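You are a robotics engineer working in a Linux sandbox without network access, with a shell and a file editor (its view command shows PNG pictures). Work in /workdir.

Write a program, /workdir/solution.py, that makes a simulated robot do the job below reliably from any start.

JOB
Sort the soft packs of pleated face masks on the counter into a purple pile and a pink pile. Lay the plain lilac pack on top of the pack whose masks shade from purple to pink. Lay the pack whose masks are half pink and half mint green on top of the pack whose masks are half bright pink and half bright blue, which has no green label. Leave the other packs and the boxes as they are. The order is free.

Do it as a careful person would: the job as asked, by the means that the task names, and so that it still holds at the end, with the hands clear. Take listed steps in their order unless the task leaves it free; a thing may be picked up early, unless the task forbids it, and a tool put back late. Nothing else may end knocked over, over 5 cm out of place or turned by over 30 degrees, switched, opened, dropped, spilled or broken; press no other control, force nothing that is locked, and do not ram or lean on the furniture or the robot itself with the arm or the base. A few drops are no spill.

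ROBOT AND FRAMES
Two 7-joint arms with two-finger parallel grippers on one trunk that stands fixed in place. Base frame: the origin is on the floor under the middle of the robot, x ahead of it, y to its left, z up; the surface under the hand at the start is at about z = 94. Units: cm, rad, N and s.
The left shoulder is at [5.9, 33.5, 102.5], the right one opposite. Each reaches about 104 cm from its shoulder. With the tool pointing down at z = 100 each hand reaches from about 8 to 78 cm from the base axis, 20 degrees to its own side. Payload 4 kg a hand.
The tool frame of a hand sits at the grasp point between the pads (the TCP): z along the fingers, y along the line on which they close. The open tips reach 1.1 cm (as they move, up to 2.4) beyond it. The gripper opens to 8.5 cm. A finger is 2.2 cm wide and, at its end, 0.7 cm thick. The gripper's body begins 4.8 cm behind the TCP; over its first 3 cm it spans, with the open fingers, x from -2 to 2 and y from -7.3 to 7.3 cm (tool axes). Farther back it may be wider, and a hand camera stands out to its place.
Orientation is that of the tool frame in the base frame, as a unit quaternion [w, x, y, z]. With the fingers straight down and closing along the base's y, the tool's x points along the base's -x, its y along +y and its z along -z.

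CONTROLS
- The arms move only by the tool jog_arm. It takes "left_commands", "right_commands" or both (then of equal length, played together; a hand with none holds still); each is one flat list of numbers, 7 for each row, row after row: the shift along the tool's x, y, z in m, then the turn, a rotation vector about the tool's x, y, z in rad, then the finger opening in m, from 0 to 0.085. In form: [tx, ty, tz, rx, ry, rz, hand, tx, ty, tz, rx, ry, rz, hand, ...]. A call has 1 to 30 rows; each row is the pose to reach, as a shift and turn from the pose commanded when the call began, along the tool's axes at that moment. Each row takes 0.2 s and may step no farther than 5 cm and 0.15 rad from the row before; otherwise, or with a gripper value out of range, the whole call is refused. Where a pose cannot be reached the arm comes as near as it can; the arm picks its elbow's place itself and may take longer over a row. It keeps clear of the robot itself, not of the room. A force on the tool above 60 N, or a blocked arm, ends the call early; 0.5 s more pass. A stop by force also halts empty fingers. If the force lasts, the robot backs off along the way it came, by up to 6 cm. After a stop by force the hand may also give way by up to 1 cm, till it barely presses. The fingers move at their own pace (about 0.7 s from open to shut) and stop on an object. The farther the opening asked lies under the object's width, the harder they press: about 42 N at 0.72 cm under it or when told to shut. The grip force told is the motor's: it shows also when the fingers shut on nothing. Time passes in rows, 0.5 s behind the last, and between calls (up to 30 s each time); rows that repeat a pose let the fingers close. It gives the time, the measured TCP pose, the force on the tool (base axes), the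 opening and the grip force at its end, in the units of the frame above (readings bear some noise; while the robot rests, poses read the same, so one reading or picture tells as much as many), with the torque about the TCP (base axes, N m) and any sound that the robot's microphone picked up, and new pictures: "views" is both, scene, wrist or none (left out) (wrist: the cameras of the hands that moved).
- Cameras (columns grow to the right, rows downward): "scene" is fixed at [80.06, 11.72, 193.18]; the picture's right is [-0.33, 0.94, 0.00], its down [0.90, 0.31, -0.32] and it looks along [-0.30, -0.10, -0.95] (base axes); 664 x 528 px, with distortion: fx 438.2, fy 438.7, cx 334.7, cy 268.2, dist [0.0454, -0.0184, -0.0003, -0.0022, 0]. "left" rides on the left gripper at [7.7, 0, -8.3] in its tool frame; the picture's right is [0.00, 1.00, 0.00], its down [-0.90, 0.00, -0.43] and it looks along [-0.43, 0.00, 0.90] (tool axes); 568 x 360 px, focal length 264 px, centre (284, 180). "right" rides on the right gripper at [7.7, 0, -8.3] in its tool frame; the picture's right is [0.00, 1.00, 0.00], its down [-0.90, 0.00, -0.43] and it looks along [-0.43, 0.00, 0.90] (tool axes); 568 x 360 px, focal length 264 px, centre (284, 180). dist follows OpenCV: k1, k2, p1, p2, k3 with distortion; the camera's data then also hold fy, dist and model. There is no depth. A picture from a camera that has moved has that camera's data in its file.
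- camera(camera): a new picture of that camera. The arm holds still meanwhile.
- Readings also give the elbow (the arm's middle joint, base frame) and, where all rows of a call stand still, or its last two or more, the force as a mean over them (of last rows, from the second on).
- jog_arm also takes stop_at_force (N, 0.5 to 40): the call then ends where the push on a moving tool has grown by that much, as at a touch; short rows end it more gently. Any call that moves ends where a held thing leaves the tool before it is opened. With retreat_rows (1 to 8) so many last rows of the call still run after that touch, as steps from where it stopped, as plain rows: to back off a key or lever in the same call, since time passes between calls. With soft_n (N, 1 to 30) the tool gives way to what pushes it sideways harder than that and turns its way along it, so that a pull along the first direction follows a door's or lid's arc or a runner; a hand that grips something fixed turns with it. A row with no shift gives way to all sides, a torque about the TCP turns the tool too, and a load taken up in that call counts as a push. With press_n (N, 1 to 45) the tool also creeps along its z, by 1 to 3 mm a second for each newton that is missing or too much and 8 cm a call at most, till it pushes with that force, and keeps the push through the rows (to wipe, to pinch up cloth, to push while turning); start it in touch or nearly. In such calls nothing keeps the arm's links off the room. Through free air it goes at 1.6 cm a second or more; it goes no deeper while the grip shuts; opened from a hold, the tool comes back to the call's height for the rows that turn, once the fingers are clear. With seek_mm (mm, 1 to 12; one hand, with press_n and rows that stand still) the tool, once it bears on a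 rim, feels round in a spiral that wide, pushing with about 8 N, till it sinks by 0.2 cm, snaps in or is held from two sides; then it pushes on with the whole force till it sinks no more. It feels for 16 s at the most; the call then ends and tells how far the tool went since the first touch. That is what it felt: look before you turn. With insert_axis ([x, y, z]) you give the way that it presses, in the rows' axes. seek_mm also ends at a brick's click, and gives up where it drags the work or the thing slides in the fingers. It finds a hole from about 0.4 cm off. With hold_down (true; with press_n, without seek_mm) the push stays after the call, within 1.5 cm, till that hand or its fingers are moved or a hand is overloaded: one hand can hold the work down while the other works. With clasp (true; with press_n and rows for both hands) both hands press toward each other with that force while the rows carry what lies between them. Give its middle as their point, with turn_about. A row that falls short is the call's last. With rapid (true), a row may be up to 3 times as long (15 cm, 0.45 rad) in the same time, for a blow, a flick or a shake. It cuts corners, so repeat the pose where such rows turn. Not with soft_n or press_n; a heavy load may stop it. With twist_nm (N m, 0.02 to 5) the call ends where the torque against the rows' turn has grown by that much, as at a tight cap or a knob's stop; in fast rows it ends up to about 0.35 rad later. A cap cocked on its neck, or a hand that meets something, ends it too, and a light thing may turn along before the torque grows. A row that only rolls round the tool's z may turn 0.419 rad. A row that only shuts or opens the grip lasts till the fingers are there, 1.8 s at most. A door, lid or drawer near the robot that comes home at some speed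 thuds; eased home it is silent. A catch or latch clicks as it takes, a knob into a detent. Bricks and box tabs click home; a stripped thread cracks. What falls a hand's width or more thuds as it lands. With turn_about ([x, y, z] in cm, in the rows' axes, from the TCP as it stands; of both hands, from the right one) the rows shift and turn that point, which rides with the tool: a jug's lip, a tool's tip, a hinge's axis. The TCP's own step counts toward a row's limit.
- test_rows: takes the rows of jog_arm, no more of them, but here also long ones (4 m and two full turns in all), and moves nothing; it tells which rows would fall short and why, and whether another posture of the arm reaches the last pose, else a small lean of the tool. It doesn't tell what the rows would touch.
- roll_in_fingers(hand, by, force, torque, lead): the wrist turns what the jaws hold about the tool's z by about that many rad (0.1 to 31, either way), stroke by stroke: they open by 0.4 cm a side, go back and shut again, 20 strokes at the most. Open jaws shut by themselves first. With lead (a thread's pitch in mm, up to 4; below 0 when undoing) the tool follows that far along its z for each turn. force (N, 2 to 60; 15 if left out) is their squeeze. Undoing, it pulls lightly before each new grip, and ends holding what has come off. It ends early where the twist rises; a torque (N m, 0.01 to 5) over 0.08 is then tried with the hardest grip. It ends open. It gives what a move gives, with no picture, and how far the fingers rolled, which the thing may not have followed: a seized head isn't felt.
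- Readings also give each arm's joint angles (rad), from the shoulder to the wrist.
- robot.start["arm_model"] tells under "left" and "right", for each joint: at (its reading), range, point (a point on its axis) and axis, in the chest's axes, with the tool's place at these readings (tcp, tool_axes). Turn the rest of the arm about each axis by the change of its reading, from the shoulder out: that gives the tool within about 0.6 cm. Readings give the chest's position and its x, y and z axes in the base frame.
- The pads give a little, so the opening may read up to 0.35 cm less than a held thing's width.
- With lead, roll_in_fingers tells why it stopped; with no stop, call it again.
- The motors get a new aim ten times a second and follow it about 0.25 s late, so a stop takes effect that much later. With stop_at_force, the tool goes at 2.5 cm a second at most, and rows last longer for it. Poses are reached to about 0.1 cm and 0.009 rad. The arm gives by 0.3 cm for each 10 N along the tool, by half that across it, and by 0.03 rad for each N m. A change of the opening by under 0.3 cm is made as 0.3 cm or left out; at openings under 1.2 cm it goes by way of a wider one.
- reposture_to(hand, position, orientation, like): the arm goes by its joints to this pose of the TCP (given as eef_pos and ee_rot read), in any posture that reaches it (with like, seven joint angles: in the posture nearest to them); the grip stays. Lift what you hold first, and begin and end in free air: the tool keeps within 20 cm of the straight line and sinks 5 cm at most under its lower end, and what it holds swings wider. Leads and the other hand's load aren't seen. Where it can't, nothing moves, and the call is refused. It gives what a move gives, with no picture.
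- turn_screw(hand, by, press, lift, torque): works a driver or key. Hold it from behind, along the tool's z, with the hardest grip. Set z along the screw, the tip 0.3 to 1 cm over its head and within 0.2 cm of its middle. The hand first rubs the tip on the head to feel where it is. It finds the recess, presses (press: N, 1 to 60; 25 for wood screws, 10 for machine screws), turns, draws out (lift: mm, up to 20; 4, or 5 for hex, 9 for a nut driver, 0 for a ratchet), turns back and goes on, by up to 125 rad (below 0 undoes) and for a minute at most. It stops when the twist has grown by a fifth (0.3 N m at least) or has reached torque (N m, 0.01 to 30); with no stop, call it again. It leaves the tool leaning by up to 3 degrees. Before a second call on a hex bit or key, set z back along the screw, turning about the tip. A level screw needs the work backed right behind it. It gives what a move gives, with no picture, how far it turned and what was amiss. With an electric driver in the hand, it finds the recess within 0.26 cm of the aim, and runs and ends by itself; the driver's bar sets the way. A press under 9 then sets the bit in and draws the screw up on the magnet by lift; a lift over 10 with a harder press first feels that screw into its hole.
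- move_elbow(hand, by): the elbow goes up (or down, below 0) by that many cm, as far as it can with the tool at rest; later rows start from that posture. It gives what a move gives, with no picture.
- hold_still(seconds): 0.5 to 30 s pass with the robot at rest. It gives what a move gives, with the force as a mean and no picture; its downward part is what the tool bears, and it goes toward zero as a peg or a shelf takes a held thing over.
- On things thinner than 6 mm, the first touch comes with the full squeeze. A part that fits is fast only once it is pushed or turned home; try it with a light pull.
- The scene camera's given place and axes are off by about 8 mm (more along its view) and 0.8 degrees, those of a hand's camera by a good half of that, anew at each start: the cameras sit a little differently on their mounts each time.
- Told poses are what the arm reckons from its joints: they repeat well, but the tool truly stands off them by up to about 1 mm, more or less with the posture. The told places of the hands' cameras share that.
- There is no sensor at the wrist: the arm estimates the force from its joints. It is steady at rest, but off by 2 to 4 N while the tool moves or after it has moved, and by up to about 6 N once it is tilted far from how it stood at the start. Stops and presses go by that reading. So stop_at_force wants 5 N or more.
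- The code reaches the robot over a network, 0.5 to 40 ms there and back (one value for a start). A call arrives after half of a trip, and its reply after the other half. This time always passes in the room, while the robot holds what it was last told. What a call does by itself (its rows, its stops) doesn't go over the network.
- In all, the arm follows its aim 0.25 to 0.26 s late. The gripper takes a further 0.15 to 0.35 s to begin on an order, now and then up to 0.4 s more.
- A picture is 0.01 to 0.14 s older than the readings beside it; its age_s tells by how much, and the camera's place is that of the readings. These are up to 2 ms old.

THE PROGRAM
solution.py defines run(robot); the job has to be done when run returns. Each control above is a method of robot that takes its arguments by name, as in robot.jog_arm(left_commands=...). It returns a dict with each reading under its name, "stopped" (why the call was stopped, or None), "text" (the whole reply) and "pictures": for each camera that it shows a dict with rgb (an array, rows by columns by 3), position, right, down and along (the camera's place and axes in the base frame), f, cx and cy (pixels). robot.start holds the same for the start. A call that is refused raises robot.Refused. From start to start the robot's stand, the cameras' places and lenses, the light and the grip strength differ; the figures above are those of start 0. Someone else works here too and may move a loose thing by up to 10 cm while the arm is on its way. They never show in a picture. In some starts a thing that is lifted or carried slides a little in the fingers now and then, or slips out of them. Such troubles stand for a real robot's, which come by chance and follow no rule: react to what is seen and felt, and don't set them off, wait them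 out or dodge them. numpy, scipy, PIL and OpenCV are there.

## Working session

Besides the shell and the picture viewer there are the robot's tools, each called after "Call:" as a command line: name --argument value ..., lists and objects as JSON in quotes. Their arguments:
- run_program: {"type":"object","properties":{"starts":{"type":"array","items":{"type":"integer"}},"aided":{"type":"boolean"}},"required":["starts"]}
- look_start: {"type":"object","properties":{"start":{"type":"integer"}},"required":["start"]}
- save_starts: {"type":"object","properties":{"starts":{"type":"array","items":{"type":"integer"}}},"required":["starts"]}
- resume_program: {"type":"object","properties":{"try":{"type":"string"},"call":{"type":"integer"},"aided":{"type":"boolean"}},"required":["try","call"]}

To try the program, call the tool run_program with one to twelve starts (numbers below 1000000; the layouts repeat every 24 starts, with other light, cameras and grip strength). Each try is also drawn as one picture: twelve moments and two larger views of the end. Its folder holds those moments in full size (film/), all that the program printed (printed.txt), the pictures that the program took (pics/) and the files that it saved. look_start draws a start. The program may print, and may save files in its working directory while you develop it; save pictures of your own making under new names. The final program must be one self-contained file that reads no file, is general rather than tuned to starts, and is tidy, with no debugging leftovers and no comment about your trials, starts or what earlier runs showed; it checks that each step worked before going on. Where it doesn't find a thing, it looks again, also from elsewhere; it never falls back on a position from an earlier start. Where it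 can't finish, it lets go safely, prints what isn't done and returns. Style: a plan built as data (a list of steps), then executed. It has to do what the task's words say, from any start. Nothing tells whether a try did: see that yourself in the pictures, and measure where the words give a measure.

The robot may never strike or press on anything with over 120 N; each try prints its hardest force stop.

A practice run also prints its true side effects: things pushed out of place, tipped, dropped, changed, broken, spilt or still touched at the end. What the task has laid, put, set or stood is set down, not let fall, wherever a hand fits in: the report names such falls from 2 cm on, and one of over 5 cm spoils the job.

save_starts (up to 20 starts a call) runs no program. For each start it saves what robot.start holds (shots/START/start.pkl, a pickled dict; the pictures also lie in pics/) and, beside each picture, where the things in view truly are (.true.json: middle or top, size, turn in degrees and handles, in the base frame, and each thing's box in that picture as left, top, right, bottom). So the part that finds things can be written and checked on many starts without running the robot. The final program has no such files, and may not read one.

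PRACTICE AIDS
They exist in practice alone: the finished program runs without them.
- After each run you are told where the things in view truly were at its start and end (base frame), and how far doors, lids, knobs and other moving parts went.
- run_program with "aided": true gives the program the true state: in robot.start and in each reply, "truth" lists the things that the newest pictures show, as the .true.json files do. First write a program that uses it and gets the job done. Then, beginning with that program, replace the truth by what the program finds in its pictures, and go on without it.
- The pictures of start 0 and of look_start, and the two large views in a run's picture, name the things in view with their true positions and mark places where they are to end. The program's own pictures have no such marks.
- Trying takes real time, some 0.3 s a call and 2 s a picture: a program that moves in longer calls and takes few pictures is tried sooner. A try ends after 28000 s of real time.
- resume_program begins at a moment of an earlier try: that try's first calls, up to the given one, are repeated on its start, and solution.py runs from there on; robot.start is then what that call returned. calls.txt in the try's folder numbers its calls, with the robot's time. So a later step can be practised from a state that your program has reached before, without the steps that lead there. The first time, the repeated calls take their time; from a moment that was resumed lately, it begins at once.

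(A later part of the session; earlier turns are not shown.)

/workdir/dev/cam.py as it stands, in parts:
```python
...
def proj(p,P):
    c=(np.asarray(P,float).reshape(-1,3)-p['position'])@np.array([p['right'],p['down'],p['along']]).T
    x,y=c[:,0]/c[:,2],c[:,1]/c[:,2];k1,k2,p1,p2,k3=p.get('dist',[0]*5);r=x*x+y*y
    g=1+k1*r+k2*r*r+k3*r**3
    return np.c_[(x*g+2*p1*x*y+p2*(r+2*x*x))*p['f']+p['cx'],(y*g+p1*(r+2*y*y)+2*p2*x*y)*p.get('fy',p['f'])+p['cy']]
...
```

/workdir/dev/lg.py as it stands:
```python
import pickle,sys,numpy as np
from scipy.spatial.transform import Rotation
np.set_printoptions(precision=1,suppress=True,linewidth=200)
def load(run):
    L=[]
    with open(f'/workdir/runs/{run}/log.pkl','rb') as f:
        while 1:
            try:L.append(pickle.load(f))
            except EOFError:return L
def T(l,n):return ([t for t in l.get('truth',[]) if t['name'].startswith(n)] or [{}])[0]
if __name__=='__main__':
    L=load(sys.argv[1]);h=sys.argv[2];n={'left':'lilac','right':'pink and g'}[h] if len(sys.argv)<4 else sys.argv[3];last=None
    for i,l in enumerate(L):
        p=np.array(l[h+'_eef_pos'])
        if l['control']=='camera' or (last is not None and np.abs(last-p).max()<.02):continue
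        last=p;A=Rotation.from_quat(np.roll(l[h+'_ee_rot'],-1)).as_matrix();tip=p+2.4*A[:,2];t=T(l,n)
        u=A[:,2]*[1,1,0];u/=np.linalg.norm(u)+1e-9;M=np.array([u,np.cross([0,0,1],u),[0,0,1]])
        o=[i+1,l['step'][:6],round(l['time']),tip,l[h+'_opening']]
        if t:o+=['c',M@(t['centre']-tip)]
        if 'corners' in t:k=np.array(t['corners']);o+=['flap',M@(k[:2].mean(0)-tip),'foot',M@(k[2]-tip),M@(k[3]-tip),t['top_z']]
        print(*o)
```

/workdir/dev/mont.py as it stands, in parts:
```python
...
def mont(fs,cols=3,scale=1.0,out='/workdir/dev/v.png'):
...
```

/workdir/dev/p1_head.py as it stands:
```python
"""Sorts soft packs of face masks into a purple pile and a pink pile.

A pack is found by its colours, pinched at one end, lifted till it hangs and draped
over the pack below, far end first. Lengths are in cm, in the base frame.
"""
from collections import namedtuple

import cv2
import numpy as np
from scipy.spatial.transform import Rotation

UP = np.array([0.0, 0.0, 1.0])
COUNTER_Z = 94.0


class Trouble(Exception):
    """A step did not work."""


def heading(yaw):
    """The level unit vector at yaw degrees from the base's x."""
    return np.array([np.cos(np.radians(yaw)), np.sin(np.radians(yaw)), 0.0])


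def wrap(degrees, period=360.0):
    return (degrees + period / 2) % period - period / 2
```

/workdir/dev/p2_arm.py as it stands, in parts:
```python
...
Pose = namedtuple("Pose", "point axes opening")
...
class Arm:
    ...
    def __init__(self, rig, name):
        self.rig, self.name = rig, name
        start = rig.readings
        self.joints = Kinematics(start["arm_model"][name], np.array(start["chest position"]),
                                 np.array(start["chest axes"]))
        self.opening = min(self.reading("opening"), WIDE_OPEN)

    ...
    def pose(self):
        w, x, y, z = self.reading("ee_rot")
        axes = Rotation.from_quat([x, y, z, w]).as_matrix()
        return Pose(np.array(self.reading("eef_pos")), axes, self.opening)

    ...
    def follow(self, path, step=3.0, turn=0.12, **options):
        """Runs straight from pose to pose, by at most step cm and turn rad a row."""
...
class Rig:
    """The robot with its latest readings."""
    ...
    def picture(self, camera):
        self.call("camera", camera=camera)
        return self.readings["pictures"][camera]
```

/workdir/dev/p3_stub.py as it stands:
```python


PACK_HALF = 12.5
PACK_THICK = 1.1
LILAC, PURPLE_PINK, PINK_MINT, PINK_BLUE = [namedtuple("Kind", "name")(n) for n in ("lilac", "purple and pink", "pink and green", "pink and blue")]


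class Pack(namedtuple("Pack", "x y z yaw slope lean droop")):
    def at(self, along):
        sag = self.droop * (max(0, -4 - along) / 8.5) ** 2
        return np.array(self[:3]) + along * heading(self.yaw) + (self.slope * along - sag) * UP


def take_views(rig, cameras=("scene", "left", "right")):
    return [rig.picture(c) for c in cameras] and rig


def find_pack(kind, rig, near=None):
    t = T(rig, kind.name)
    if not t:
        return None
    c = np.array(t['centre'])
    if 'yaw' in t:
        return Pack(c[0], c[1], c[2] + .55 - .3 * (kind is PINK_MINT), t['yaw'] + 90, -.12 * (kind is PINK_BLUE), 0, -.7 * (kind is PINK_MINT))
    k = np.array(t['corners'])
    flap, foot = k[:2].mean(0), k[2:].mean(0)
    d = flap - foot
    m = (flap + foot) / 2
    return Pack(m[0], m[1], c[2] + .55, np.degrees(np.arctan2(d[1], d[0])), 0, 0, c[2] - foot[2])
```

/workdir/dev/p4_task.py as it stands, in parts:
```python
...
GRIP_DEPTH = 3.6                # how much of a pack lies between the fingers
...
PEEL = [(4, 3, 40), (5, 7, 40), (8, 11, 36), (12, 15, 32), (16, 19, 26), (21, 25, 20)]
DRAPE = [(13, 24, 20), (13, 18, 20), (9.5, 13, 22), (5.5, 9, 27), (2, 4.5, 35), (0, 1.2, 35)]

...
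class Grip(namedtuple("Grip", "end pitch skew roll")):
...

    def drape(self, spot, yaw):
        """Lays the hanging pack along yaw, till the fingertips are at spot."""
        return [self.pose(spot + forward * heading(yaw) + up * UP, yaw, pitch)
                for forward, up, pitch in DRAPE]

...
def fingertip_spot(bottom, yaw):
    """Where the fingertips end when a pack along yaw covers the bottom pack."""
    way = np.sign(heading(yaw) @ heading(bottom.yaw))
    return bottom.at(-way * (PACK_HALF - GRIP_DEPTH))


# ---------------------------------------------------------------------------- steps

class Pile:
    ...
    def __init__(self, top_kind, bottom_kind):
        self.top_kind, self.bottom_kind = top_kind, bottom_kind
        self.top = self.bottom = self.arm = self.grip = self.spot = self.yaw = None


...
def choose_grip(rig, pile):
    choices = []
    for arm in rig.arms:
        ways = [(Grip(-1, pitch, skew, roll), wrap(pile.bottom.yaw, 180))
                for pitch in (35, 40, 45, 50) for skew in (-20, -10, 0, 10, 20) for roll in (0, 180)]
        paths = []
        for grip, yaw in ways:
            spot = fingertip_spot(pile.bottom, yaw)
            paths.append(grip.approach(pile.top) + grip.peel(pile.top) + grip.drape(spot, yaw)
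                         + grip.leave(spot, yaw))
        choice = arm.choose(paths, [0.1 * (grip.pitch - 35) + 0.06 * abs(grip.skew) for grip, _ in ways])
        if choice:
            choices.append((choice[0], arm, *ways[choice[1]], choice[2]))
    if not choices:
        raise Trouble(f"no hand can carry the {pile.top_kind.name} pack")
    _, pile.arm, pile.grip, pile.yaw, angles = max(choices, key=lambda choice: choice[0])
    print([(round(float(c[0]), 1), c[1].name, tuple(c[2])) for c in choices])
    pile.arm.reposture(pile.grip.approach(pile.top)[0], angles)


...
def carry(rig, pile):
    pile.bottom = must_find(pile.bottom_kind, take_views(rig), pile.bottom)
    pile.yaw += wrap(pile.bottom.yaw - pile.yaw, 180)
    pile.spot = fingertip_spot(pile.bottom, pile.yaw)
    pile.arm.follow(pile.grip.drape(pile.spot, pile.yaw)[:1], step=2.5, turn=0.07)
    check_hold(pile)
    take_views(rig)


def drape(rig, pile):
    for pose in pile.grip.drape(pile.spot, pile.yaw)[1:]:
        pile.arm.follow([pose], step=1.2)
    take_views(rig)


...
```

View /workdir/dev/v.png

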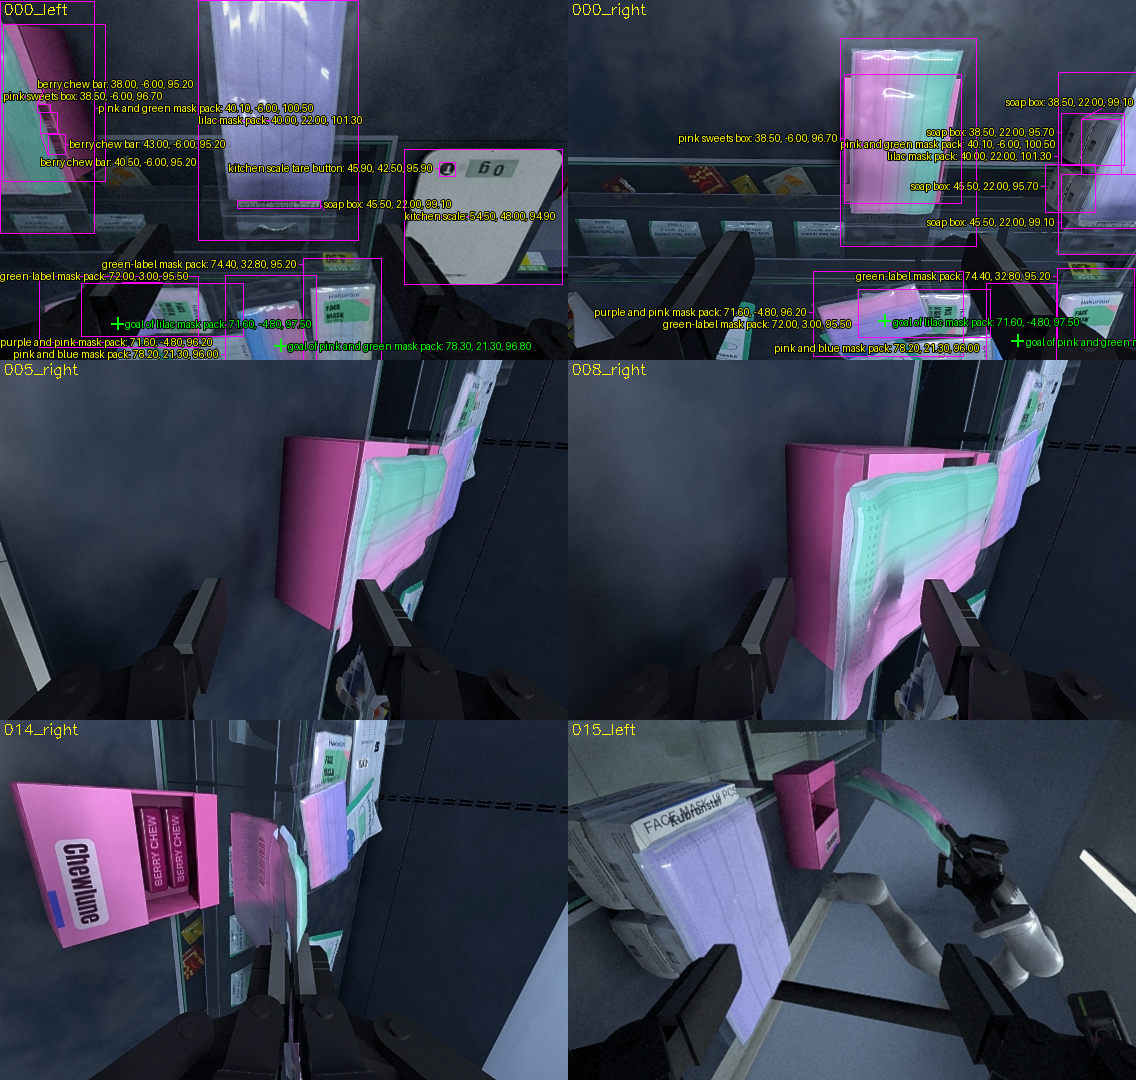

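```bash
cd /workdir && cat > dev/crop.py <<'E'
"""crop.py run cols half  i:name ...  crops around a thing's true centre"""
import sys;sys.path.insert(0,'/workdir/dev')
from lg import *;from cam import proj;import cv2;from mont import mont
def crop(l,P,half=18,size=380):
    p=l['pic'];uv=proj(p,P)[0];r=half*p['f']/((np.array(P)-p['position'])@p['along']);k=size/2/r
    im=cv2.warpAffine(p['rgb'][...,::-1],np.array([[k,0,size/2-k*uv[0]],[0,k,size/2-k*uv[1]]]),(size,size),flags=cv2.INTER_CUBIC)
    return im
if __name__=='__main__':
    ims=[]
    for spec in sys.argv[2:]:
        run,n,steps,cams=spec.split(':');L=load(run);n={'l':'lilac','g':'pink and g'}[n];seen=0;P=None
        for i,l in enumerate(L):
            P=T(l,n).get('centre',P)
            if i and l['step']=='survey' and L[i-1]['step']!='survey':seen+=1
            if l['pic'] is not None and any(l['step'].startswith(s) for s in steps.split(',')) and l['cam'][0] in cams and (seen>0)==(n!='lilac'):
                im=crop(l,P);cv2.putText(im,f"{run} {i+1} {l['step']} {l['cam']}",(3,14),0,.45,(0,255,255));ims.append(im)
    mont(ims,int(sys.argv[1]))
E
python3 dev/crop.py 4 010_start3:l:drape,insp:sr 010_start3:g:drape,insp:sl 010_start5:g:drape,insp:sl
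```

```text
(no output)
```

View /workdir/dev/v.png

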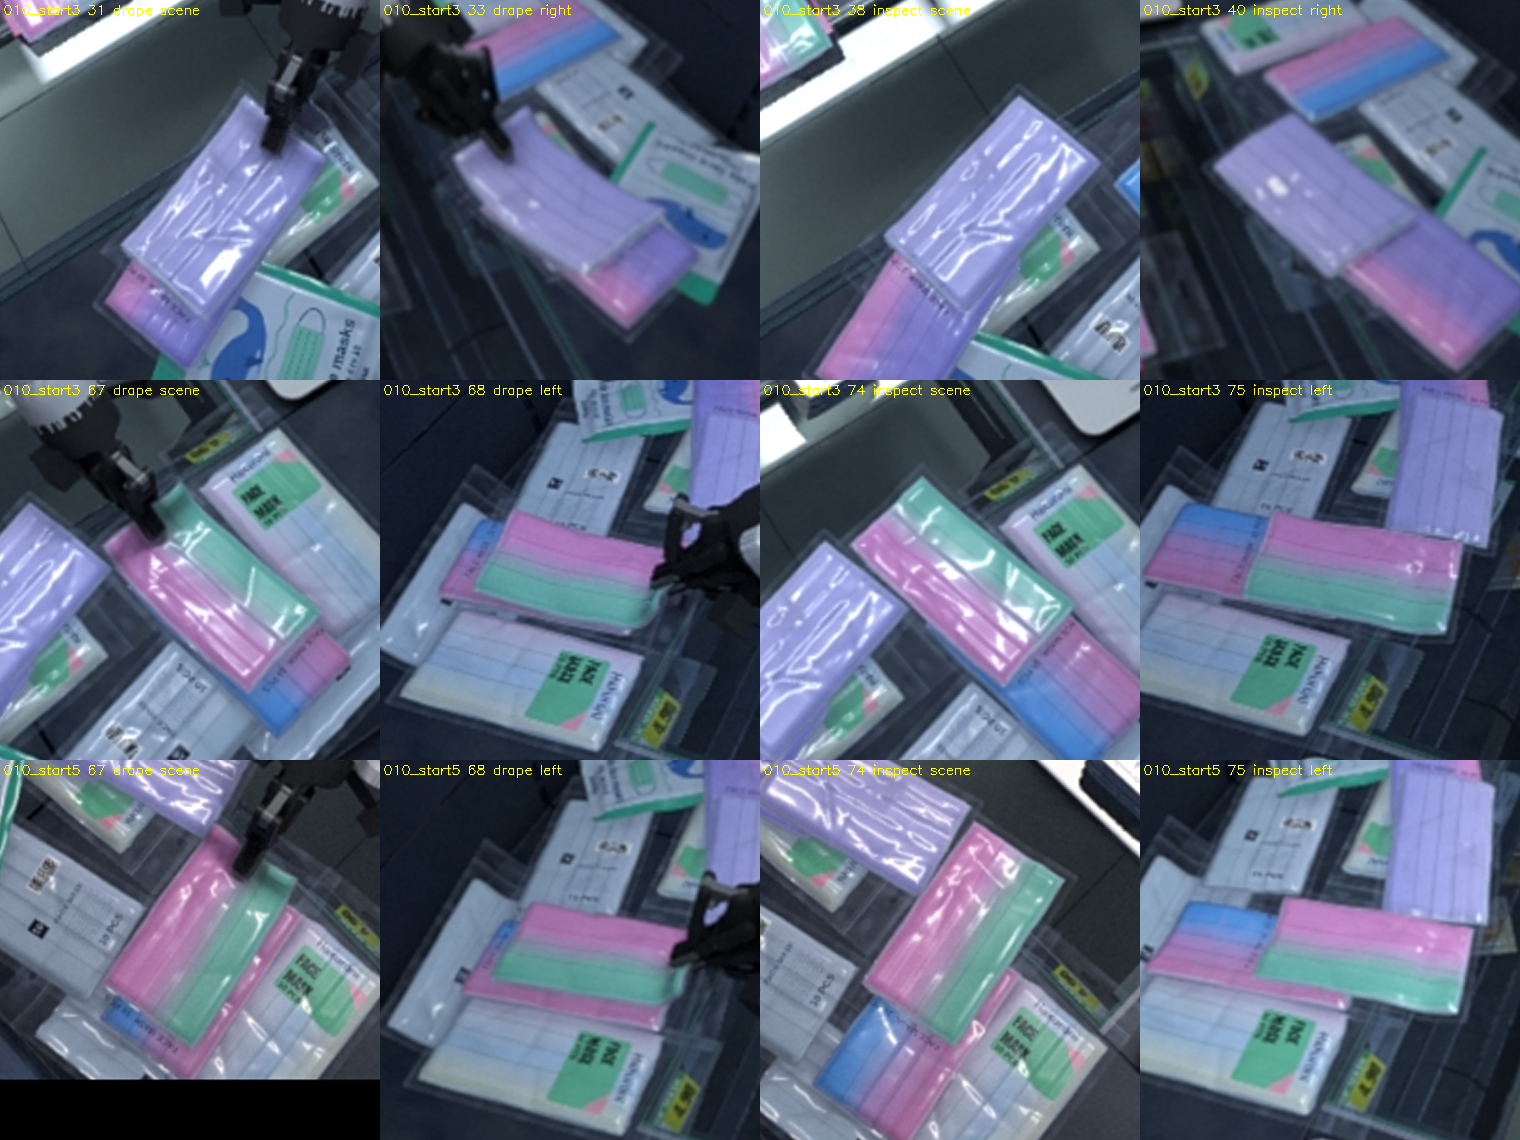

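```bash
cd /workdir && python3 - <<'E'
s=open('dev/p4_task.py').read()
s=s.replace("DRAPE = [(13, 24, 20), (13, 18, 20), (9.5, 13, 22), (5.5, 9, 27), (2, 4.5, 35), (0, 1.2, 35)]",
"DRAPE = [(15.5, 23, 15), (15, 19.5, 15), (10.5, 17, 24), (6.5, 13.5, 32), (3.2, 9, 36), (1, 4.5, 38),\n         (0, 1.3, 38)]")
a=s.index("    def drape(self");b=s.index("# ---------------------------------------------------------------------------- steps")
s=s[:a]+'''    def drape(self, place):
        """Sets the far end of the hanging pack down and swings the held end down about it."""
        spot, far = place.at(GRIP_DEPTH - PACK_HALF), place.at(PACK_HALF)
        rise = (far[2] - spot[2]) / DRAPE[1][1]
        return [self.pose(spot + forward * heading(place.yaw) + up * (1 + rise) * UP, place.yaw, pitch)
                for forward, up, pitch in DRAPE]

    def leave(self, place):
        """Lifts the upper finger, draws the lower one out from under the pack and goes up."""
        _, height, pitch = DRAPE[-1]
        spot = place.at(GRIP_DEPTH - PACK_HALF) + (height - 0.3) * UP
        return [self.pose(spot - back * heading(place.yaw) + up * UP, place.yaw, pitch, 6.0)
                for back, up in ((0, 0), (6, 0), (7.5, 20))]


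def facing(pack, yaw):
    """The same place as the pack's, described from the end that looks along about yaw."""
    if abs(wrap(pack.yaw - yaw)) <= 90:
        return pack._replace(droop=0)
    return pack._replace(yaw=wrap(pack.yaw + 180), slope=-pack.slope, lean=-pack.lean, droop=0)


'''+s[b:]
s=s.replace("""            spot = fingertip_spot(pile.bottom, yaw)
""","""            place = facing(pile.bottom, yaw)
""").replace("(spot, yaw)","(place)").replace("(pile.spot, pile.yaw)","(pile.place)").replace("pile.spot = fingertip_spot(pile.bottom, pile.yaw)","pile.place = facing(pile.bottom, pile.yaw)").replace("self.spot","self.place")
open('dev/p4_task.py','w').write(s)
s=open('dev/p3_stub.py').read()
s=s.replace("""    flap, foot = k[:2].mean(0), k[2:].mean(0)
""","""    if np.linalg.norm(k[0] - k[1]) > np.linalg.norm(k[1] - k[2]):
        k = np.roll(k, 1, 0)
    flap, foot = k[:2].mean(0), k[2:].mean(0)
    if flap[0] < foot[0]:
        flap, foot = foot, flap
""")
open('dev/p3_stub.py','w').write(s)
s=open('dev/lg.py').read()
s=s.replace("k=np.array(t['corners']);o+=","k=ends(t,tip);o+=").replace("if __name__","""def ends(t,tip):
    k=np.array(t['corners'])
    if np.linalg.norm(k[0]-k[1])>np.linalg.norm(k[1]-k[2]):k=np.roll(k,1,0)
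    if np.linalg.norm(k[:2].mean(0)-tip)<np.linalg.norm(k[2:].mean(0)-tip):k=np.roll(k,2,0)
    return k
if __name__""")
open('dev/lg.py','w').write(s)
E
cat dev/p1_head.py dev/p2_arm.py dev/p3_stub.py dev/p4_task.py dev/dbg.py > solution.py; python3 dev/fake.py 0 1 2 3 | grep -v RESULT
```

```text
[(2.1, 'left', (-1, 35, 20, 180))]
[(0.2, 'left', (-1, 50, -20, 180)), (2.5, 'right', (-1, 40, 10, 0))]
0 cpu 12.2 t 61.2
[(1.9, 'left', (-1, 50, 0, 180))]
[(-1.0, 'left', (-1, 50, 0, 180)), (1.3, 'right', (-1, 35, 0, 0))]
1 cpu 12.4 t 60.8
[(2.8, 'left', (-1, 35, 10, 180))]
[(3.2, 'left', (-1, 35, 0, 180)), (2.5, 'right', (-1, 40, 0, 180))]
2 cpu 13.1 t 61.0
[(2.5, 'left', (-1, 35, 10, 180))]
[(1.5, 'left', (-1, 50, 0, 180)), (3.0, 'right', (-1, 40, 0, 0))]
3 cpu 11.8 t 61.2
```

Call:
run_program --starts '[7,8,9,10]' --aided true

```text
start 7: the program ran to its end; ended at 112 s after 78 calls; force stops 0; side effects: none; picture: runs/011_start7/film.png
truly, at the start (base frame, cm): lilac mask pack middle [40.0, 17.0, 101.3], turned -90.0 degrees; purple and pink mask pack middle [71.6, -9.8, 96.2], turned 23.0 degrees; pink and green mask pack middle [40.1, -11.0, 100.5], turned -90.0 degrees; pink and blue mask pack middle [78.2, 16.3, 96.0], turned 101.0 degrees; pink sweets box middle [38.5, -11.0, 96.7], turned 0.0 degrees; soap box middle [45.5, 17.0, 99.1], turned -90.0 degrees; soap box middle [38.5, 17.0, 95.7], turned -90.0 degrees; soap box middle [45.5, 17.0, 95.7], turned -90.0 degrees; kitchen scale tare button middle [45.9, 37.5, 95.9], slid to -0.0 (shut 0.0, open 0.2); kitchen scale middle [54.5, 43.0, 94.9], turned -90.0 degrees; green-label mask pack middle [72.0, -2.1, 95.5], turned 6.0 degrees; green-label mask pack middle [74.4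, 27.8, 95.2], turned 95.0 degrees; kids mask pack middle [83.2, -11.2, 96.4], turned 128.0 degrees
truly, at the end (base frame, cm): lilac mask pack middle [71.7, -11.1, 97.3]; purple and pink mask pack middle [71.3, -9.9, 96.1], turned 24.0 degrees; pink and green mask pack middle [78.6, 16.5, 97.1]; pink and blue mask pack middle [78.0, 16.6, 95.9], turned 100.0 degrees; kitchen scale tare button middle [45.9, 37.5, 95.9], slid to -0.0 (shut 0.0, open 0.2); kitchen scale middle [54.5, 43.0, 94.9], turned -90.0 degrees; soap box middle [45.5, 17.0, 99.1], turned -90.0 degrees; soap box middle [38.5, 17.0, 99.1], turned -90.0 degrees; soap box middle [45.5, 17.0, 95.7], turned -90.0 degrees; soap box middle [38.5, 17.0, 95.7], turned -90.0 degrees
truly, parts that move: kitchen scale tare button slides from 0 (shut) to 2 (open) mm: -0 at the start, -0 to -0 on the way, -0 at the end
[(2.5, 'left', (-1, 35, 10, 180))]
RESULT lilac [ 1.3 -0.2  1.1 -1.9]
[(1.5, 'left', (-1, 50, 0, 180)), (3.0, 'right', (-1, 40, 0, 0))]
RESULT pink and green [ 0.5 -0.1  1.1 -0.6]

start 8: the program ran to its end; ended at 108 s after 78 calls; force stops 0; side effects: masks pinkgreen was dropped, not set down; pink and green mask pack was let fall 10 cm into its place; picture: runs/011_start8/film.png
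truly, at the start (base frame, cm): lilac mask pack middle [40.0, 22.0, 101.3], turned -90.0 degrees; purple and pink mask pack middle [71.6, -4.8, 96.2], turned 23.0 degrees; pink and green mask pack middle [40.1, -6.0, 100.5], turned -90.0 degrees; pink and blue mask pack middle [78.2, 21.3, 96.0], turned 101.0 degrees; soap box middle [38.5, 22.0, 99.1], turned -90.0 degrees; soap box middle [45.5, 22.0, 99.1], turned -90.0 degrees; soap box middle [38.5, 22.0, 95.7], turned -90.0 degrees; soap box middle [45.5, 22.0, 95.7], turned -90.0 degrees; pink sweets box middle [38.5, -6.0, 96.7], turned 0.0 degrees; berry chew bar middle [38.0, -6.0, 95.2], turned -1.0 degrees; berry chew bar middle [40.5, -6.0, 95.2], turned 0.0 degrees; berry chew bar middle [43.0, -6.0, 95.2], turned 1.0 degrees; kitchen scale tare button middle [45.9, 42.5, 95.9], slid to -0.0 (shut 0.0, open 0.2); kitchen scale middle [54.5, 48.0, 94.9], turned -90.0 degrees; green-label mask pack middle [72.0, 3.0, 95.5], turned 6.0 degrees; green-label mask pack middle [74.4, 32.8, 95.2], turned 95.0 degrees
truly, at the end (base frame, cm): lilac mask pack middle [67.3, 2.4, 95.6]; purple and pink mask pack middle [70.9, -5.1, 95.3]; pink and green mask pack middle [57.5, 15.6, 96.2]; pink and blue mask pack middle [77.4, 22.5, 96.0], turned 102.0 degrees; kitchen scale tare button middle [45.9, 42.5, 95.9], slid to -0.0 (shut 0.0, open 0.2); kitchen scale middle [54.5, 48.0, 94.9], turned -90.0 degrees; soap box middle [45.5, 22.0, 99.1], turned -90.0 degrees; soap box middle [38.5, 22.0, 99.1], turned -90.0 degrees; soap box middle [45.5, 22.0, 95.7], turned -90.0 degrees; soap box middle [38.5, 22.0, 95.7], turned -90.0 degrees
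truly, parts that move: kitchen scale tare button slides from 0 (shut) to 2 (open) mm: -0 at the start, -0 to -0 on the way, -0 at the end
[(2.1, 'left', (-1, 35, 20, 180))]
RESULT lilac [-8.4 -0.8  0.3 -8.7]
[(0.2, 'left', (-1, 50, -20, 180)), (2.5, 'right', (-1, 40, 10, 0))]
MOVED 74 inspect purple and pink mask pack [71.4 -4.7 95.9] [70.9 -5.1 95.3]
RESULT pink and green [-20.5  -3.4   0.2   8.7]

start 9: the program ran to its end; ended at 117 s after 78 calls; force stops 0; side effects: none; picture: runs/011_start9/film.png
truly, at the start (base frame, cm): lilac mask pack middle [35.0, 17.0, 101.3], turned -90.0 degrees; purple and pink mask pack middle [66.6, -9.8, 96.2], turned 23.0 degrees; pink and green mask pack middle [35.1, -11.0, 100.5], turned -90.0 degrees; pink and blue mask pack middle [73.2, 16.3, 96.0], turned 101.0 degrees; soap box middle [40.5, 17.0, 99.1], turned -90.0 degrees; soap box middle [40.5, 17.0, 95.7], turned -90.0 degrees; soap box middle [33.5, 17.0, 95.7], turned -90.0 degrees; pink sweets box middle [33.5, -11.0, 96.7], turned 0.0 degrees; kitchen scale tare button middle [40.9, 37.5, 95.9], slid to -0.0 (shut 0.0, open 0.2); kitchen scale middle [49.5, 43.0, 94.9], turned -90.0 degrees; green-label mask pack middle [67.0, -2.0, 95.5], turned 6.0 degrees; green-label mask pack middle [69.4, 27.8, 95.2], turned 95.0 degrees; kids mask pack middle [78.2, -11.2, 96.4], turned 128.0 degrees; white mask pack middle [80.8, 1.5, 95.3], turned -167.0 degrees
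truly, at the end (base frame, cm): lilac mask pack middle [61.6, -2.5, 95.7]; purple and pink mask pack middle [66.4, -9.6, 95.6]; pink and green mask pack middle [64.8, 17.4, 95.9]; pink and blue mask pack middle [72.1, 18.9, 95.9], turned 101.0 degrees; kitchen scale tare button middle [40.9, 37.5, 95.9], slid to -0.0 (shut 0.0, open 0.2); kitchen scale middle [49.5, 43.0, 94.9], turned -90.0 degrees; soap box middle [40.5, 17.0, 99.1], turned -90.0 degrees; soap box middle [33.5, 17.0, 99.1], turned -90.0 degrees; soap box middle [40.5, 17.0, 95.7], turned -90.0 degrees; soap box middle [33.5, 17.0, 95.7], turned -90.0 degrees
truly, parts that move: kitchen scale tare button slides from 0 (shut) to 2 (open) mm: -0 at the start, -0 to -0 on the way, -0 at the end
[(1.9, 'left', (-1, 50, 0, 180))]
RESULT lilac [ -8.4  -1.6   0.1 -13.9]
[(-1.0, 'left', (-1, 50, 0, 180)), (1.5, 'right', (-1, 35, 0, 0))]
MOVED 55 lift pink and blue mask pack [73.  17.2 96. ] [72.6 18.1 95.9]
RESULT pink and green [-7.6 -0.   0.  -5.7]

start 10: the program ran to its end; ended at 113 s after 78 calls; force stops 0; side effects: none; picture: runs/011_start10/film.png
truly, at the start (base frame, cm): lilac mask pack middle [45.0, 17.0, 101.3], turned -90.0 degrees; purple and pink mask pack middle [76.6, -9.8, 96.2], turned 23.0 degrees; pink and green mask pack middle [45.1, -11.0, 100.5], turned -90.0 degrees; pink and blue mask pack middle [83.2, 16.3, 96.0], turned 101.0 degrees; soap box middle [50.5, 17.0, 99.1], turned -90.0 degrees; soap box middle [43.5, 17.0, 95.7], turned -90.0 degrees; pink sweets box middle [43.5, -11.0, 96.7], turned 0.0 degrees; soap box middle [50.5, 17.0, 95.7], turned -90.0 degrees; berry chew bar middle [45.5, -11.0, 95.2], turned 0.0 degrees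; berry chew bar middle [48.0, -11.0, 95.2], turned 1.0 degrees; kitchen scale tare button middle [50.9, 37.5, 95.9], slid to -0.0 (shut 0.0, open 0.2); kitchen scale middle [59.5, 43.0, 94.9], turned -90.0 degrees; green-label mask pack middle [77.0, -2.0, 95.5], turned 6.0 degrees; green-label mask pack middle [79.4, 27.8, 95.2], turned 95.0 degrees
truly, at the end (base frame, cm): lilac mask pack middle [67.8, -2.9, 95.6]; purple and pink mask pack middle [76.2, -10.0, 96.1], turned 24.0 degrees; pink and green mask pack middle [76.0, 16.6, 96.3]; pink and blue mask pack middle [82.9, 16.7, 96.0], turned 101.0 degrees; kitchen scale tare button middle [50.9, 37.5, 95.9], slid to -0.0 (shut 0.0, open 0.2); kitchen scale middle [59.5, 43.0, 94.9], turned -90.0 degrees; soap box middle [43.5, 17.0, 99.1], turned -90.0 degrees; soap box middle [50.5, 17.0, 99.1], turned -90.0 degrees; soap box middle [43.5, 17.0, 95.7], turned -90.0 degrees; soap box middle [50.5, 17.0, 95.7], turned -90.0 degrees; pink sweets box middle [43.6, -11.0, 96.7], turned 0.0 degrees
truly, parts that move: kitchen scale tare button slides from 0 (shut) to 2 (open) mm: -0 at the start, -0 to -0 on the way, -0 at the end
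[(2.9, 'left', (-1, 35, 10, 180))]
RESULT lilac [ -9.6  -3.1  -0.1 -29.1]
[(3.2, 'left', (-1, 35, 0, 180)), (2.8, 'right', (-1, 35, 0, 0))]
RESULT pink and green [-7.   1.6  0.3  9.5]
```

```bash
cd /workdir && for r in 010_start3 010_start4 010_start5 010_start6 011_start7 011_start8 011_start9 011_start10; do for h in left right; do echo $r $h $(python3 dev/lg.py $r $h | grep -E "pinch|lift|drape" | sed -E 's/^[0-9]+ [a-z_]+ [0-9]+ \[[^]]*\] ([0-9.]+).*/\1/' | tr '\n' ' ') '|' $(python3 dev/lg.py $r $h | grep lift | sed 's/.*foot//'); done; done; python3 dev/lg.py 011_start8 right | sed -n 8,22p; python3 - <<'E'
import sys;sys.path.insert(0,'dev')
from lg import *;from mont import mont;import cv2
ims=[]
for r,c,k in(('011_start7','left',0),('011_start8','left',0),('011_start9','left',0),('011_start7','right',1),('011_start8','right',1),('011_start9','right',1)):
    L=[l for l in load(r) if l['cam']==c and l['step']=='drape'];ims.append(L[k]['pic']['rgb'][120:,134:434,::-1].copy())
mont(ims,3,1.8)
E
```

```text
010_start3 left 0.37 0.28 0.28 0.28 0.28 0.28 0.28 | [-2.7 6.6 1.4] [-4.8 -5.1 1.4] 128.5
010_start3 right 0.19 0.19 0.19 0.19 0.19 0.19 0.19 | [-3.3 5.8 2.7] [-3.6 -5.9 1. ] 128.8
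010_start4 left 0.17 0.17 0.17 0.17 0.17 0.17 0.17 | [-0.7 6.6 1.2] [-5.5 -4. 2.2] 129.3
010_start4 right 0.17 0.12 0.12 0.12 0.12 0.12 0.12 | [-2.8 6.3 1.2] [-4.4 -5.8 1.5] 127.5
010_start5 left 0.19 0.19 0.19 0.19 0.15 0.15 0.19 | [-2.9 6.5 1.2] [-4.6 -5.2 1.8] 129.0
010_start5 right 0.11 0.11 0.11 0.11 0.11 0.11 0.11 | [-3.6 6. 1.3] [-3.4 -6. 1.4] 127.5
010_start6 left 0.2 0.2 0.17 0.17 0.17 0.17 0.17 | [-2.8 6.5 1.3] [-4.4 -5.3 1.5] 128.6
010_start6 right 0.2 0.17 0.17 0.17 0.17 0.17 0.17 | [-3.5 5.9 1.9] [-3.9 -6. 0.9] 128.0
011_start7 left 0.43 0.36 0.36 0.36 0.36 0.36 0.36 0.36 | [-2.4 6.5 1.4] [-4.5 -5.4 1.4] 128.6
011_start7 right 8.53 0.29 0.22 0.22 0.22 0.22 0.22 0.22 0.22 | [-3.5 6. 1.4] [-4. -6. 1.3] 127.4
011_start8 left 0.41 0.32 0.32 0.32 0.32 0.28 0.28 0.28 | [-1.4 6.9 1.2] [-5.5 -4.4 1.2] 128.3
011_start8 right 8.53 0.32 0.2 0.2 0.2 0.2 0.2 0.2 0.2 | [-2.7 6.3 1.7] [-4.9 -5.2 1.6] 127.8
011_start9 left 0.24 0.16 0.16 0.16 0.16 0.16 0.16 0.16 | [-3.6 5.8 2.1] [-4.1 -6. 1.3] 129.2
011_start9 right 8.52 0.12 0.12 0.12 0.12 0.12 0.12 0.12 0.12 | [-3.4 5.9 1.7] [-3.9 -5.8 0.8] 127.8
011_start10 left 0.35 0.32 0.29 0.29 0.29 0.29 0.29 0.32 0.16 0.16 0.13 0.16 0.13 0.16 0.16 0.16 | [-2.6 6.5 1.3] [-4.7 -5.3 1.3] 128.4 [ 8.7 -3. -31.4] [ 21. -4.2 -29.2] 98.0
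011_start10 right |
54 pinch 79 [ 31.4  -6.  101. ] 0.32 c [ 8.2 -1.9 -0.8] flap [20.2 -4.7 -2.4] foot [-2.1  6.4  2.1] [-4.6 -5.1  2.2] 103.6
55 lift 84 [ 48.7  -6.  125.8] 0.2 c [ 3.5 -0.6 -7.3] flap [  7.4  -1.1 -18.8] foot [-2.7  6.3  1.7] [-4.9 -5.2  1.6] 127.8
59 carry 88 [ 84.4  23.3 121.4] 0.2 c [ 3.7 -0.7 -7.2] flap [  7.8  -1.2 -18.6] foot [-2.7  6.4  1.5] [-5.1 -5.1  1.2] 123.2
63 drape 90 [ 83.9  23.2 117.5] 0.2 c [ 3.5 -0.4 -7.3] flap [  7.1  -0.5 -18.8] foot [-2.8  6.3  1.6] [-5.  -5.2  1.2] 119.4
64 drape 91 [ 79.5  22.4 114.8] 0.2 c [ 4.5 -0.9 -7.1] flap [ 10.9  -2.  -17.5] foot [-2.6  6.4  1.8] [-4.9 -5.2  1.7] 116.9
65 drape 93 [ 75.6  21.7 110.8] 0.2 c [ 5.6 -1.1 -6.2] flap [ 15.2  -2.8 -13.6] foot [-2.4  6.3  2.2] [-4.8 -5.1  2. ] 113.3
66 drape 94 [ 72.3  21.  105.6] 0.2 c [ 7.1 -1.5 -4.2] flap [18.3 -3.9 -7.6] foot [-2.2  6.4  2.2] [-4.7 -5.1  2.2] 108.2
67 drape 96 [ 70.1  20.8 100.5] 0.2 c [ 7.8 -1.9 -1.8] flap [19.7 -4.7 -2.6] foot [-2.   6.4  2.3] [-4.6 -5.1  2.3] 103.1
68 drape 97 [69.2 20.5 97. ] 0.2 c [ 8.3 -1.8  0.4] flap [20.3 -4.4  0.7] foot [-2.1  6.5  2.3] [-4.4 -5.2  2.5] 99.8
72 let_go 100 [65.5 20.  98.5] 6.08 c [ 6.7 -1.1 -1.5] flap [18.9 -3.3 -1.2] foot [-4.3  7.3 -0.4] [-6.3 -5.1  1. ] 99.8
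73 let_go 102 [ 64.   19.7 118.3] 6.08 c [ -1.2   0.1 -14.7] flap [  3.9  -0.3 -22.9] foot [-4.6  7.1 -7.4] [ -0.8  -6.7 -17.7] 116.5
74 inspec 103 [ 64.   19.7 119.6] 8.53 c [ -7.6  -1.3 -23.4] flap [-18.5  -1.3 -18.8] foot [  3.5  -8.8 -23.3] [  5.4   3.4 -23.9] 103.4
75 inspec 108 [ 43.5 -39.6 127.6] 8.53 c [ 56.8   4.3 -31.4] flap [ 63.6  -5.7 -31.6] foot [ 54.7  15.  -24.4] [ 44.6  10.1 -29.2] 103.4
```

View /workdir/dev/v.png

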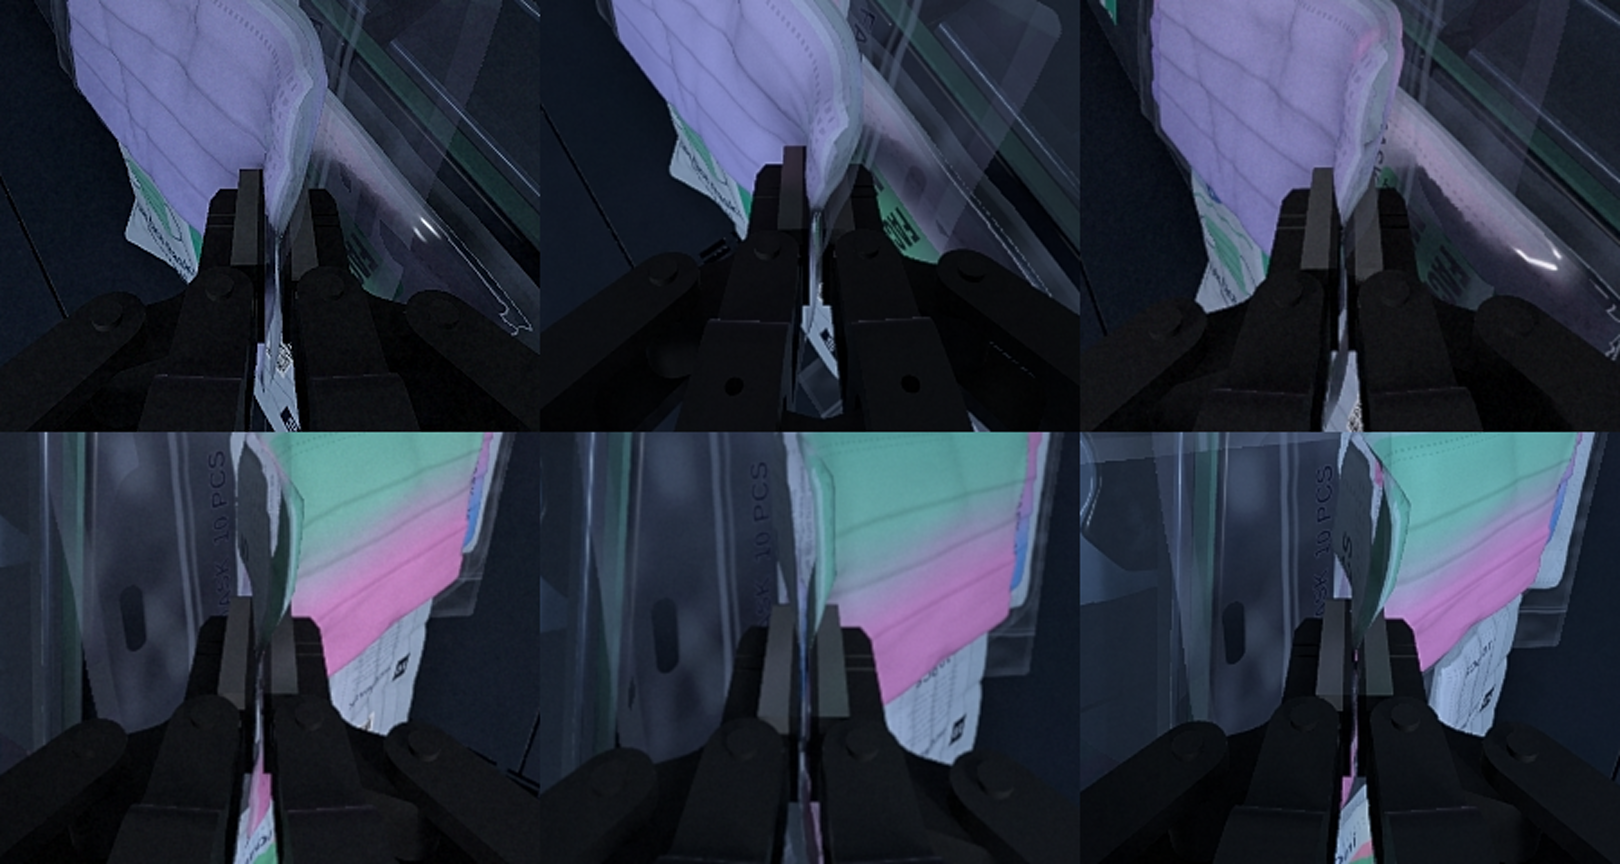

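```bash
cd /workdir && sed -n 68,74p runs/011_start8/calls.txt | cut -c1-120; cat > dev/x1.py <<'E'


def run(robot):
    import pickle
    robot.start.setdefault('arm_model', ARM_MODEL)
    rig = Rig(robot); arm = rig.arms[1]; arm.opening = 0
    p = arm.pose; c = p.axes[:, 1] * np.sign(p.axes[2, 1]); u = heading(11)
    STEP[0] = 'x'
    o = Pose(p.point + 3 * c + .65 * p.axes[:, 2] - .3 * UP, p.axes, 6.0)
    arm.follow([o] * 4, step=1); rig.picture('right')
    for d in (-2 * u, -6 * u, -6.5 * u + 5 * UP, -7 * u + 12 * UP):
        arm.follow([o._replace(point=o.point + d)], step=1); rig.picture('right')
    rig.picture('left')
E
python3 - <<'E'
import pickle
m=pickle.load(open('/workdir/shots/8/start.pkl','rb'))['arm_model']
import numpy as np
def c(x):
    return {k:c(v) for k,v in x.items()} if isinstance(x,dict) else np.array(x).tolist()
open('/workdir/dev/am.py','w').write('\nARM_MODEL = '+repr(c(m))+'\n')
E
cat dev/p1_head.py dev/p2_arm.py dev/p3_stub.py dev/p4_task.py dev/dbg.py dev/am.py dev/x1.py > solution.py
```

```text
68 97.2 s jog_arm
69 97.2 s camera
70 97.2 s camera
71 97.3 s camera
72 100.2 s jog_arm
73 102.1 s jog_arm
74 103.3 s jog_arm
```

Call:
resume_program --try "011_start8" --call 71 --aided true

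```text
start 8: the program ran to its end; ended at 106 s after 11 calls; force stops 0; side effects: none; picture: runs/012_start8/film.png
truly, at the start (base frame, cm): lilac mask pack middle [40.0, 22.0, 101.3], turned -90.0 degrees; purple and pink mask pack middle [71.6, -4.8, 96.2], turned 23.0 degrees; pink and green mask pack middle [40.1, -6.0, 100.5], turned -90.0 degrees; pink and blue mask pack middle [78.2, 21.3, 96.0], turned 101.0 degrees; soap box middle [38.5, 22.0, 99.1], turned -90.0 degrees; soap box middle [45.5, 22.0, 99.1], turned -90.0 degrees; soap box middle [38.5, 22.0, 95.7], turned -90.0 degrees; soap box middle [45.5, 22.0, 95.7], turned -90.0 degrees; pink sweets box middle [38.5, -6.0, 96.7], turned 0.0 degrees; berry chew bar middle [38.0, -6.0, 95.2], turned -1.0 degrees; berry chew bar middle [40.5, -6.0, 95.2], turned 0.0 degrees; berry chew bar middle [43.0, -6.0, 95.2], turned 1.0 degrees; kitchen scale tare button middle [45.9, 42.5, 95.9], slid to -0.0 (shut 0.0, open 0.2); kitchen scale middle [54.5, 48.0, 94.9], turned -90.0 degrees; green-label mask pack middle [72.0, 3.0, 95.5], turned 6.0 degrees; green-label mask pack middle [74.4, 32.8, 95.2], turned 95.0 degrees
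truly, at the end (base frame, cm): lilac mask pack middle [67.3, 2.6, 96.3]; purple and pink mask pack middle [71.4, -4.7, 95.9]; pink and green mask pack middle [76.2, 21.8, 96.8]; pink and blue mask pack middle [77.7, 22.1, 96.0], turned 100.0 degrees; soap box middle [45.5, 22.0, 99.1], turned -90.0 degrees; soap box middle [45.5, 22.0, 95.7], turned -90.0 degrees; green-label mask pack middle [74.3, 33.2, 95.2], turned 95.0 degrees; green-label mask pack middle [71.8, 2.5, 95.2], turned 6.0 degrees; soap box middle [38.5, 22.0, 99.1], turned -90.0 degrees; soap box middle [38.5, 22.0, 95.7], turned -90.0 degrees; white mask pack middle [87.1, 23.7, 95.8], turned -170.0 degrees; white mask pack middle [85.7, 6.5, 95.3], turned -167.0 degrees; kitchen scale tare button middle [45.9, 42.5, 95.9], slid to -0.0 (shut 0.0, open 0.2); kitchen scale middle [54.5, 48.0, 94.9], turned -90.0 degrees; berry chew bar middle [43.2, -6.0, 95.2], turned 1.0 degrees; kids mask pack middle [82.9, -7.3, 96.2], turned 125.0 degrees
truly, parts that move: kitchen scale tare button slides from 0 (shut) to 2 (open) mm: -0 at the start, -0 to -0 on the way, -0 at the end
```

```bash
cd /workdir && python3 dev/lg.py 012_start8 right; python3 - <<'E'
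import sys;sys.path.insert(0,'dev')
from lg import *;from mont import mont;import cv2
ims=[(255*(l['pic']['rgb'][...,::-1]/255)**.7).astype('uint8') for l in load('012_start8') if l['pic']]
mont(ims,3,1)
E
grep -E "^(68|72|73) " runs/011_start8/trace.txt; cat runs/012_start8/trace.txt
```

```text
1 x 100 [71.5 21.  98.7] 6.08 c [ 6.6 -1.7 -1.2] flap [18.7 -4.4 -0.7] foot [-3.9  7.1  0.2] [-6.7 -5.1  0.1] 99.3
3 x 101 [69.5 20.6 98.6] 6.08 c [ 6.8 -1.6 -1.3] flap [19.  -4.2 -1. ] foot [-3.8  7.1  0.1] [-6.5 -5.2  0.3] 99.2
5 x 102 [65.7 19.9 98.6] 6.08 c [10.5 -2.4 -1.7] flap [22.7 -4.9 -0.9] foot [-0.5  6.3 -2.7] [-3.1 -5.9 -1.2] 98.2
7 x 104 [ 65.1  19.9 103.7] 6.08 c [10.9 -2.6 -6.8] flap [23.2 -5.  -6. ] foot [-0.1  6.  -8. ] [-2.6 -6.  -6.4] 98.1
9 x 106 [ 64.5  19.7 110.6] 6.08 c [ 11.6  -2.5 -13.8] flap [ 23.8  -4.9 -12.9] foot [  0.4   5.9 -14.9] [ -2.   -6.1 -13.3] 98.2
68 drape jog_ 97.2 right [67.4 19.8 98.5] op 0.2 F [2.7, 0.5, 0.1] q [0.9 0.8 0.1 1.2 0.9 0.4 0.2] 
72 let_go jog_ 100.2 right [63.8 19.3 99.9] op 6.08 F [-0.2, 3.0, -1.2] q [1.  0.7 0.1 1.4 0.9 0.4 0.2] 
73 let_go jog_ 102.1 right [ 62.2  19.  119.7] op 6.08 F [0.4, 2.1, -0.7] q [ 0.8  0.6 -0.2  1.   0.7  0.9  0.7] 
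1 x jog_ 99.5 right [ 69.7  20.3 100.1] op 6.08 F [0.1, 1.0, -1.0] q [ 0.8  0.8 -0.   1.1  0.9  0.5  0.4] 
3 x jog_ 100.6 right [ 67.8  19.9 100.1] op 6.08 F [0.2, 2.5, -0.4] q [0.9 0.8 0.  1.2 0.9 0.4 0.3] 
5 x jog_ 102.0 right [ 63.9  19.2 100.1] op 6.08 F [1.9, 2.6, -2.0] q [1.  0.7 0.1 1.4 0.9 0.4 0.2] 
7 x jog_ 103.7 right [ 63.4  19.1 105.1] op 6.08 F [-1.1, 1.5, 0.4] q [0.9 0.7 0.  1.3 0.9 0.5 0.3] 
9 x jog_ 105.7 right [ 62.8  19.  112. ] op 6.08 F [-1.3, 1.5, -1.1] q [ 0.9  0.6 -0.1  1.2  0.8  0.6  0.5] 
```

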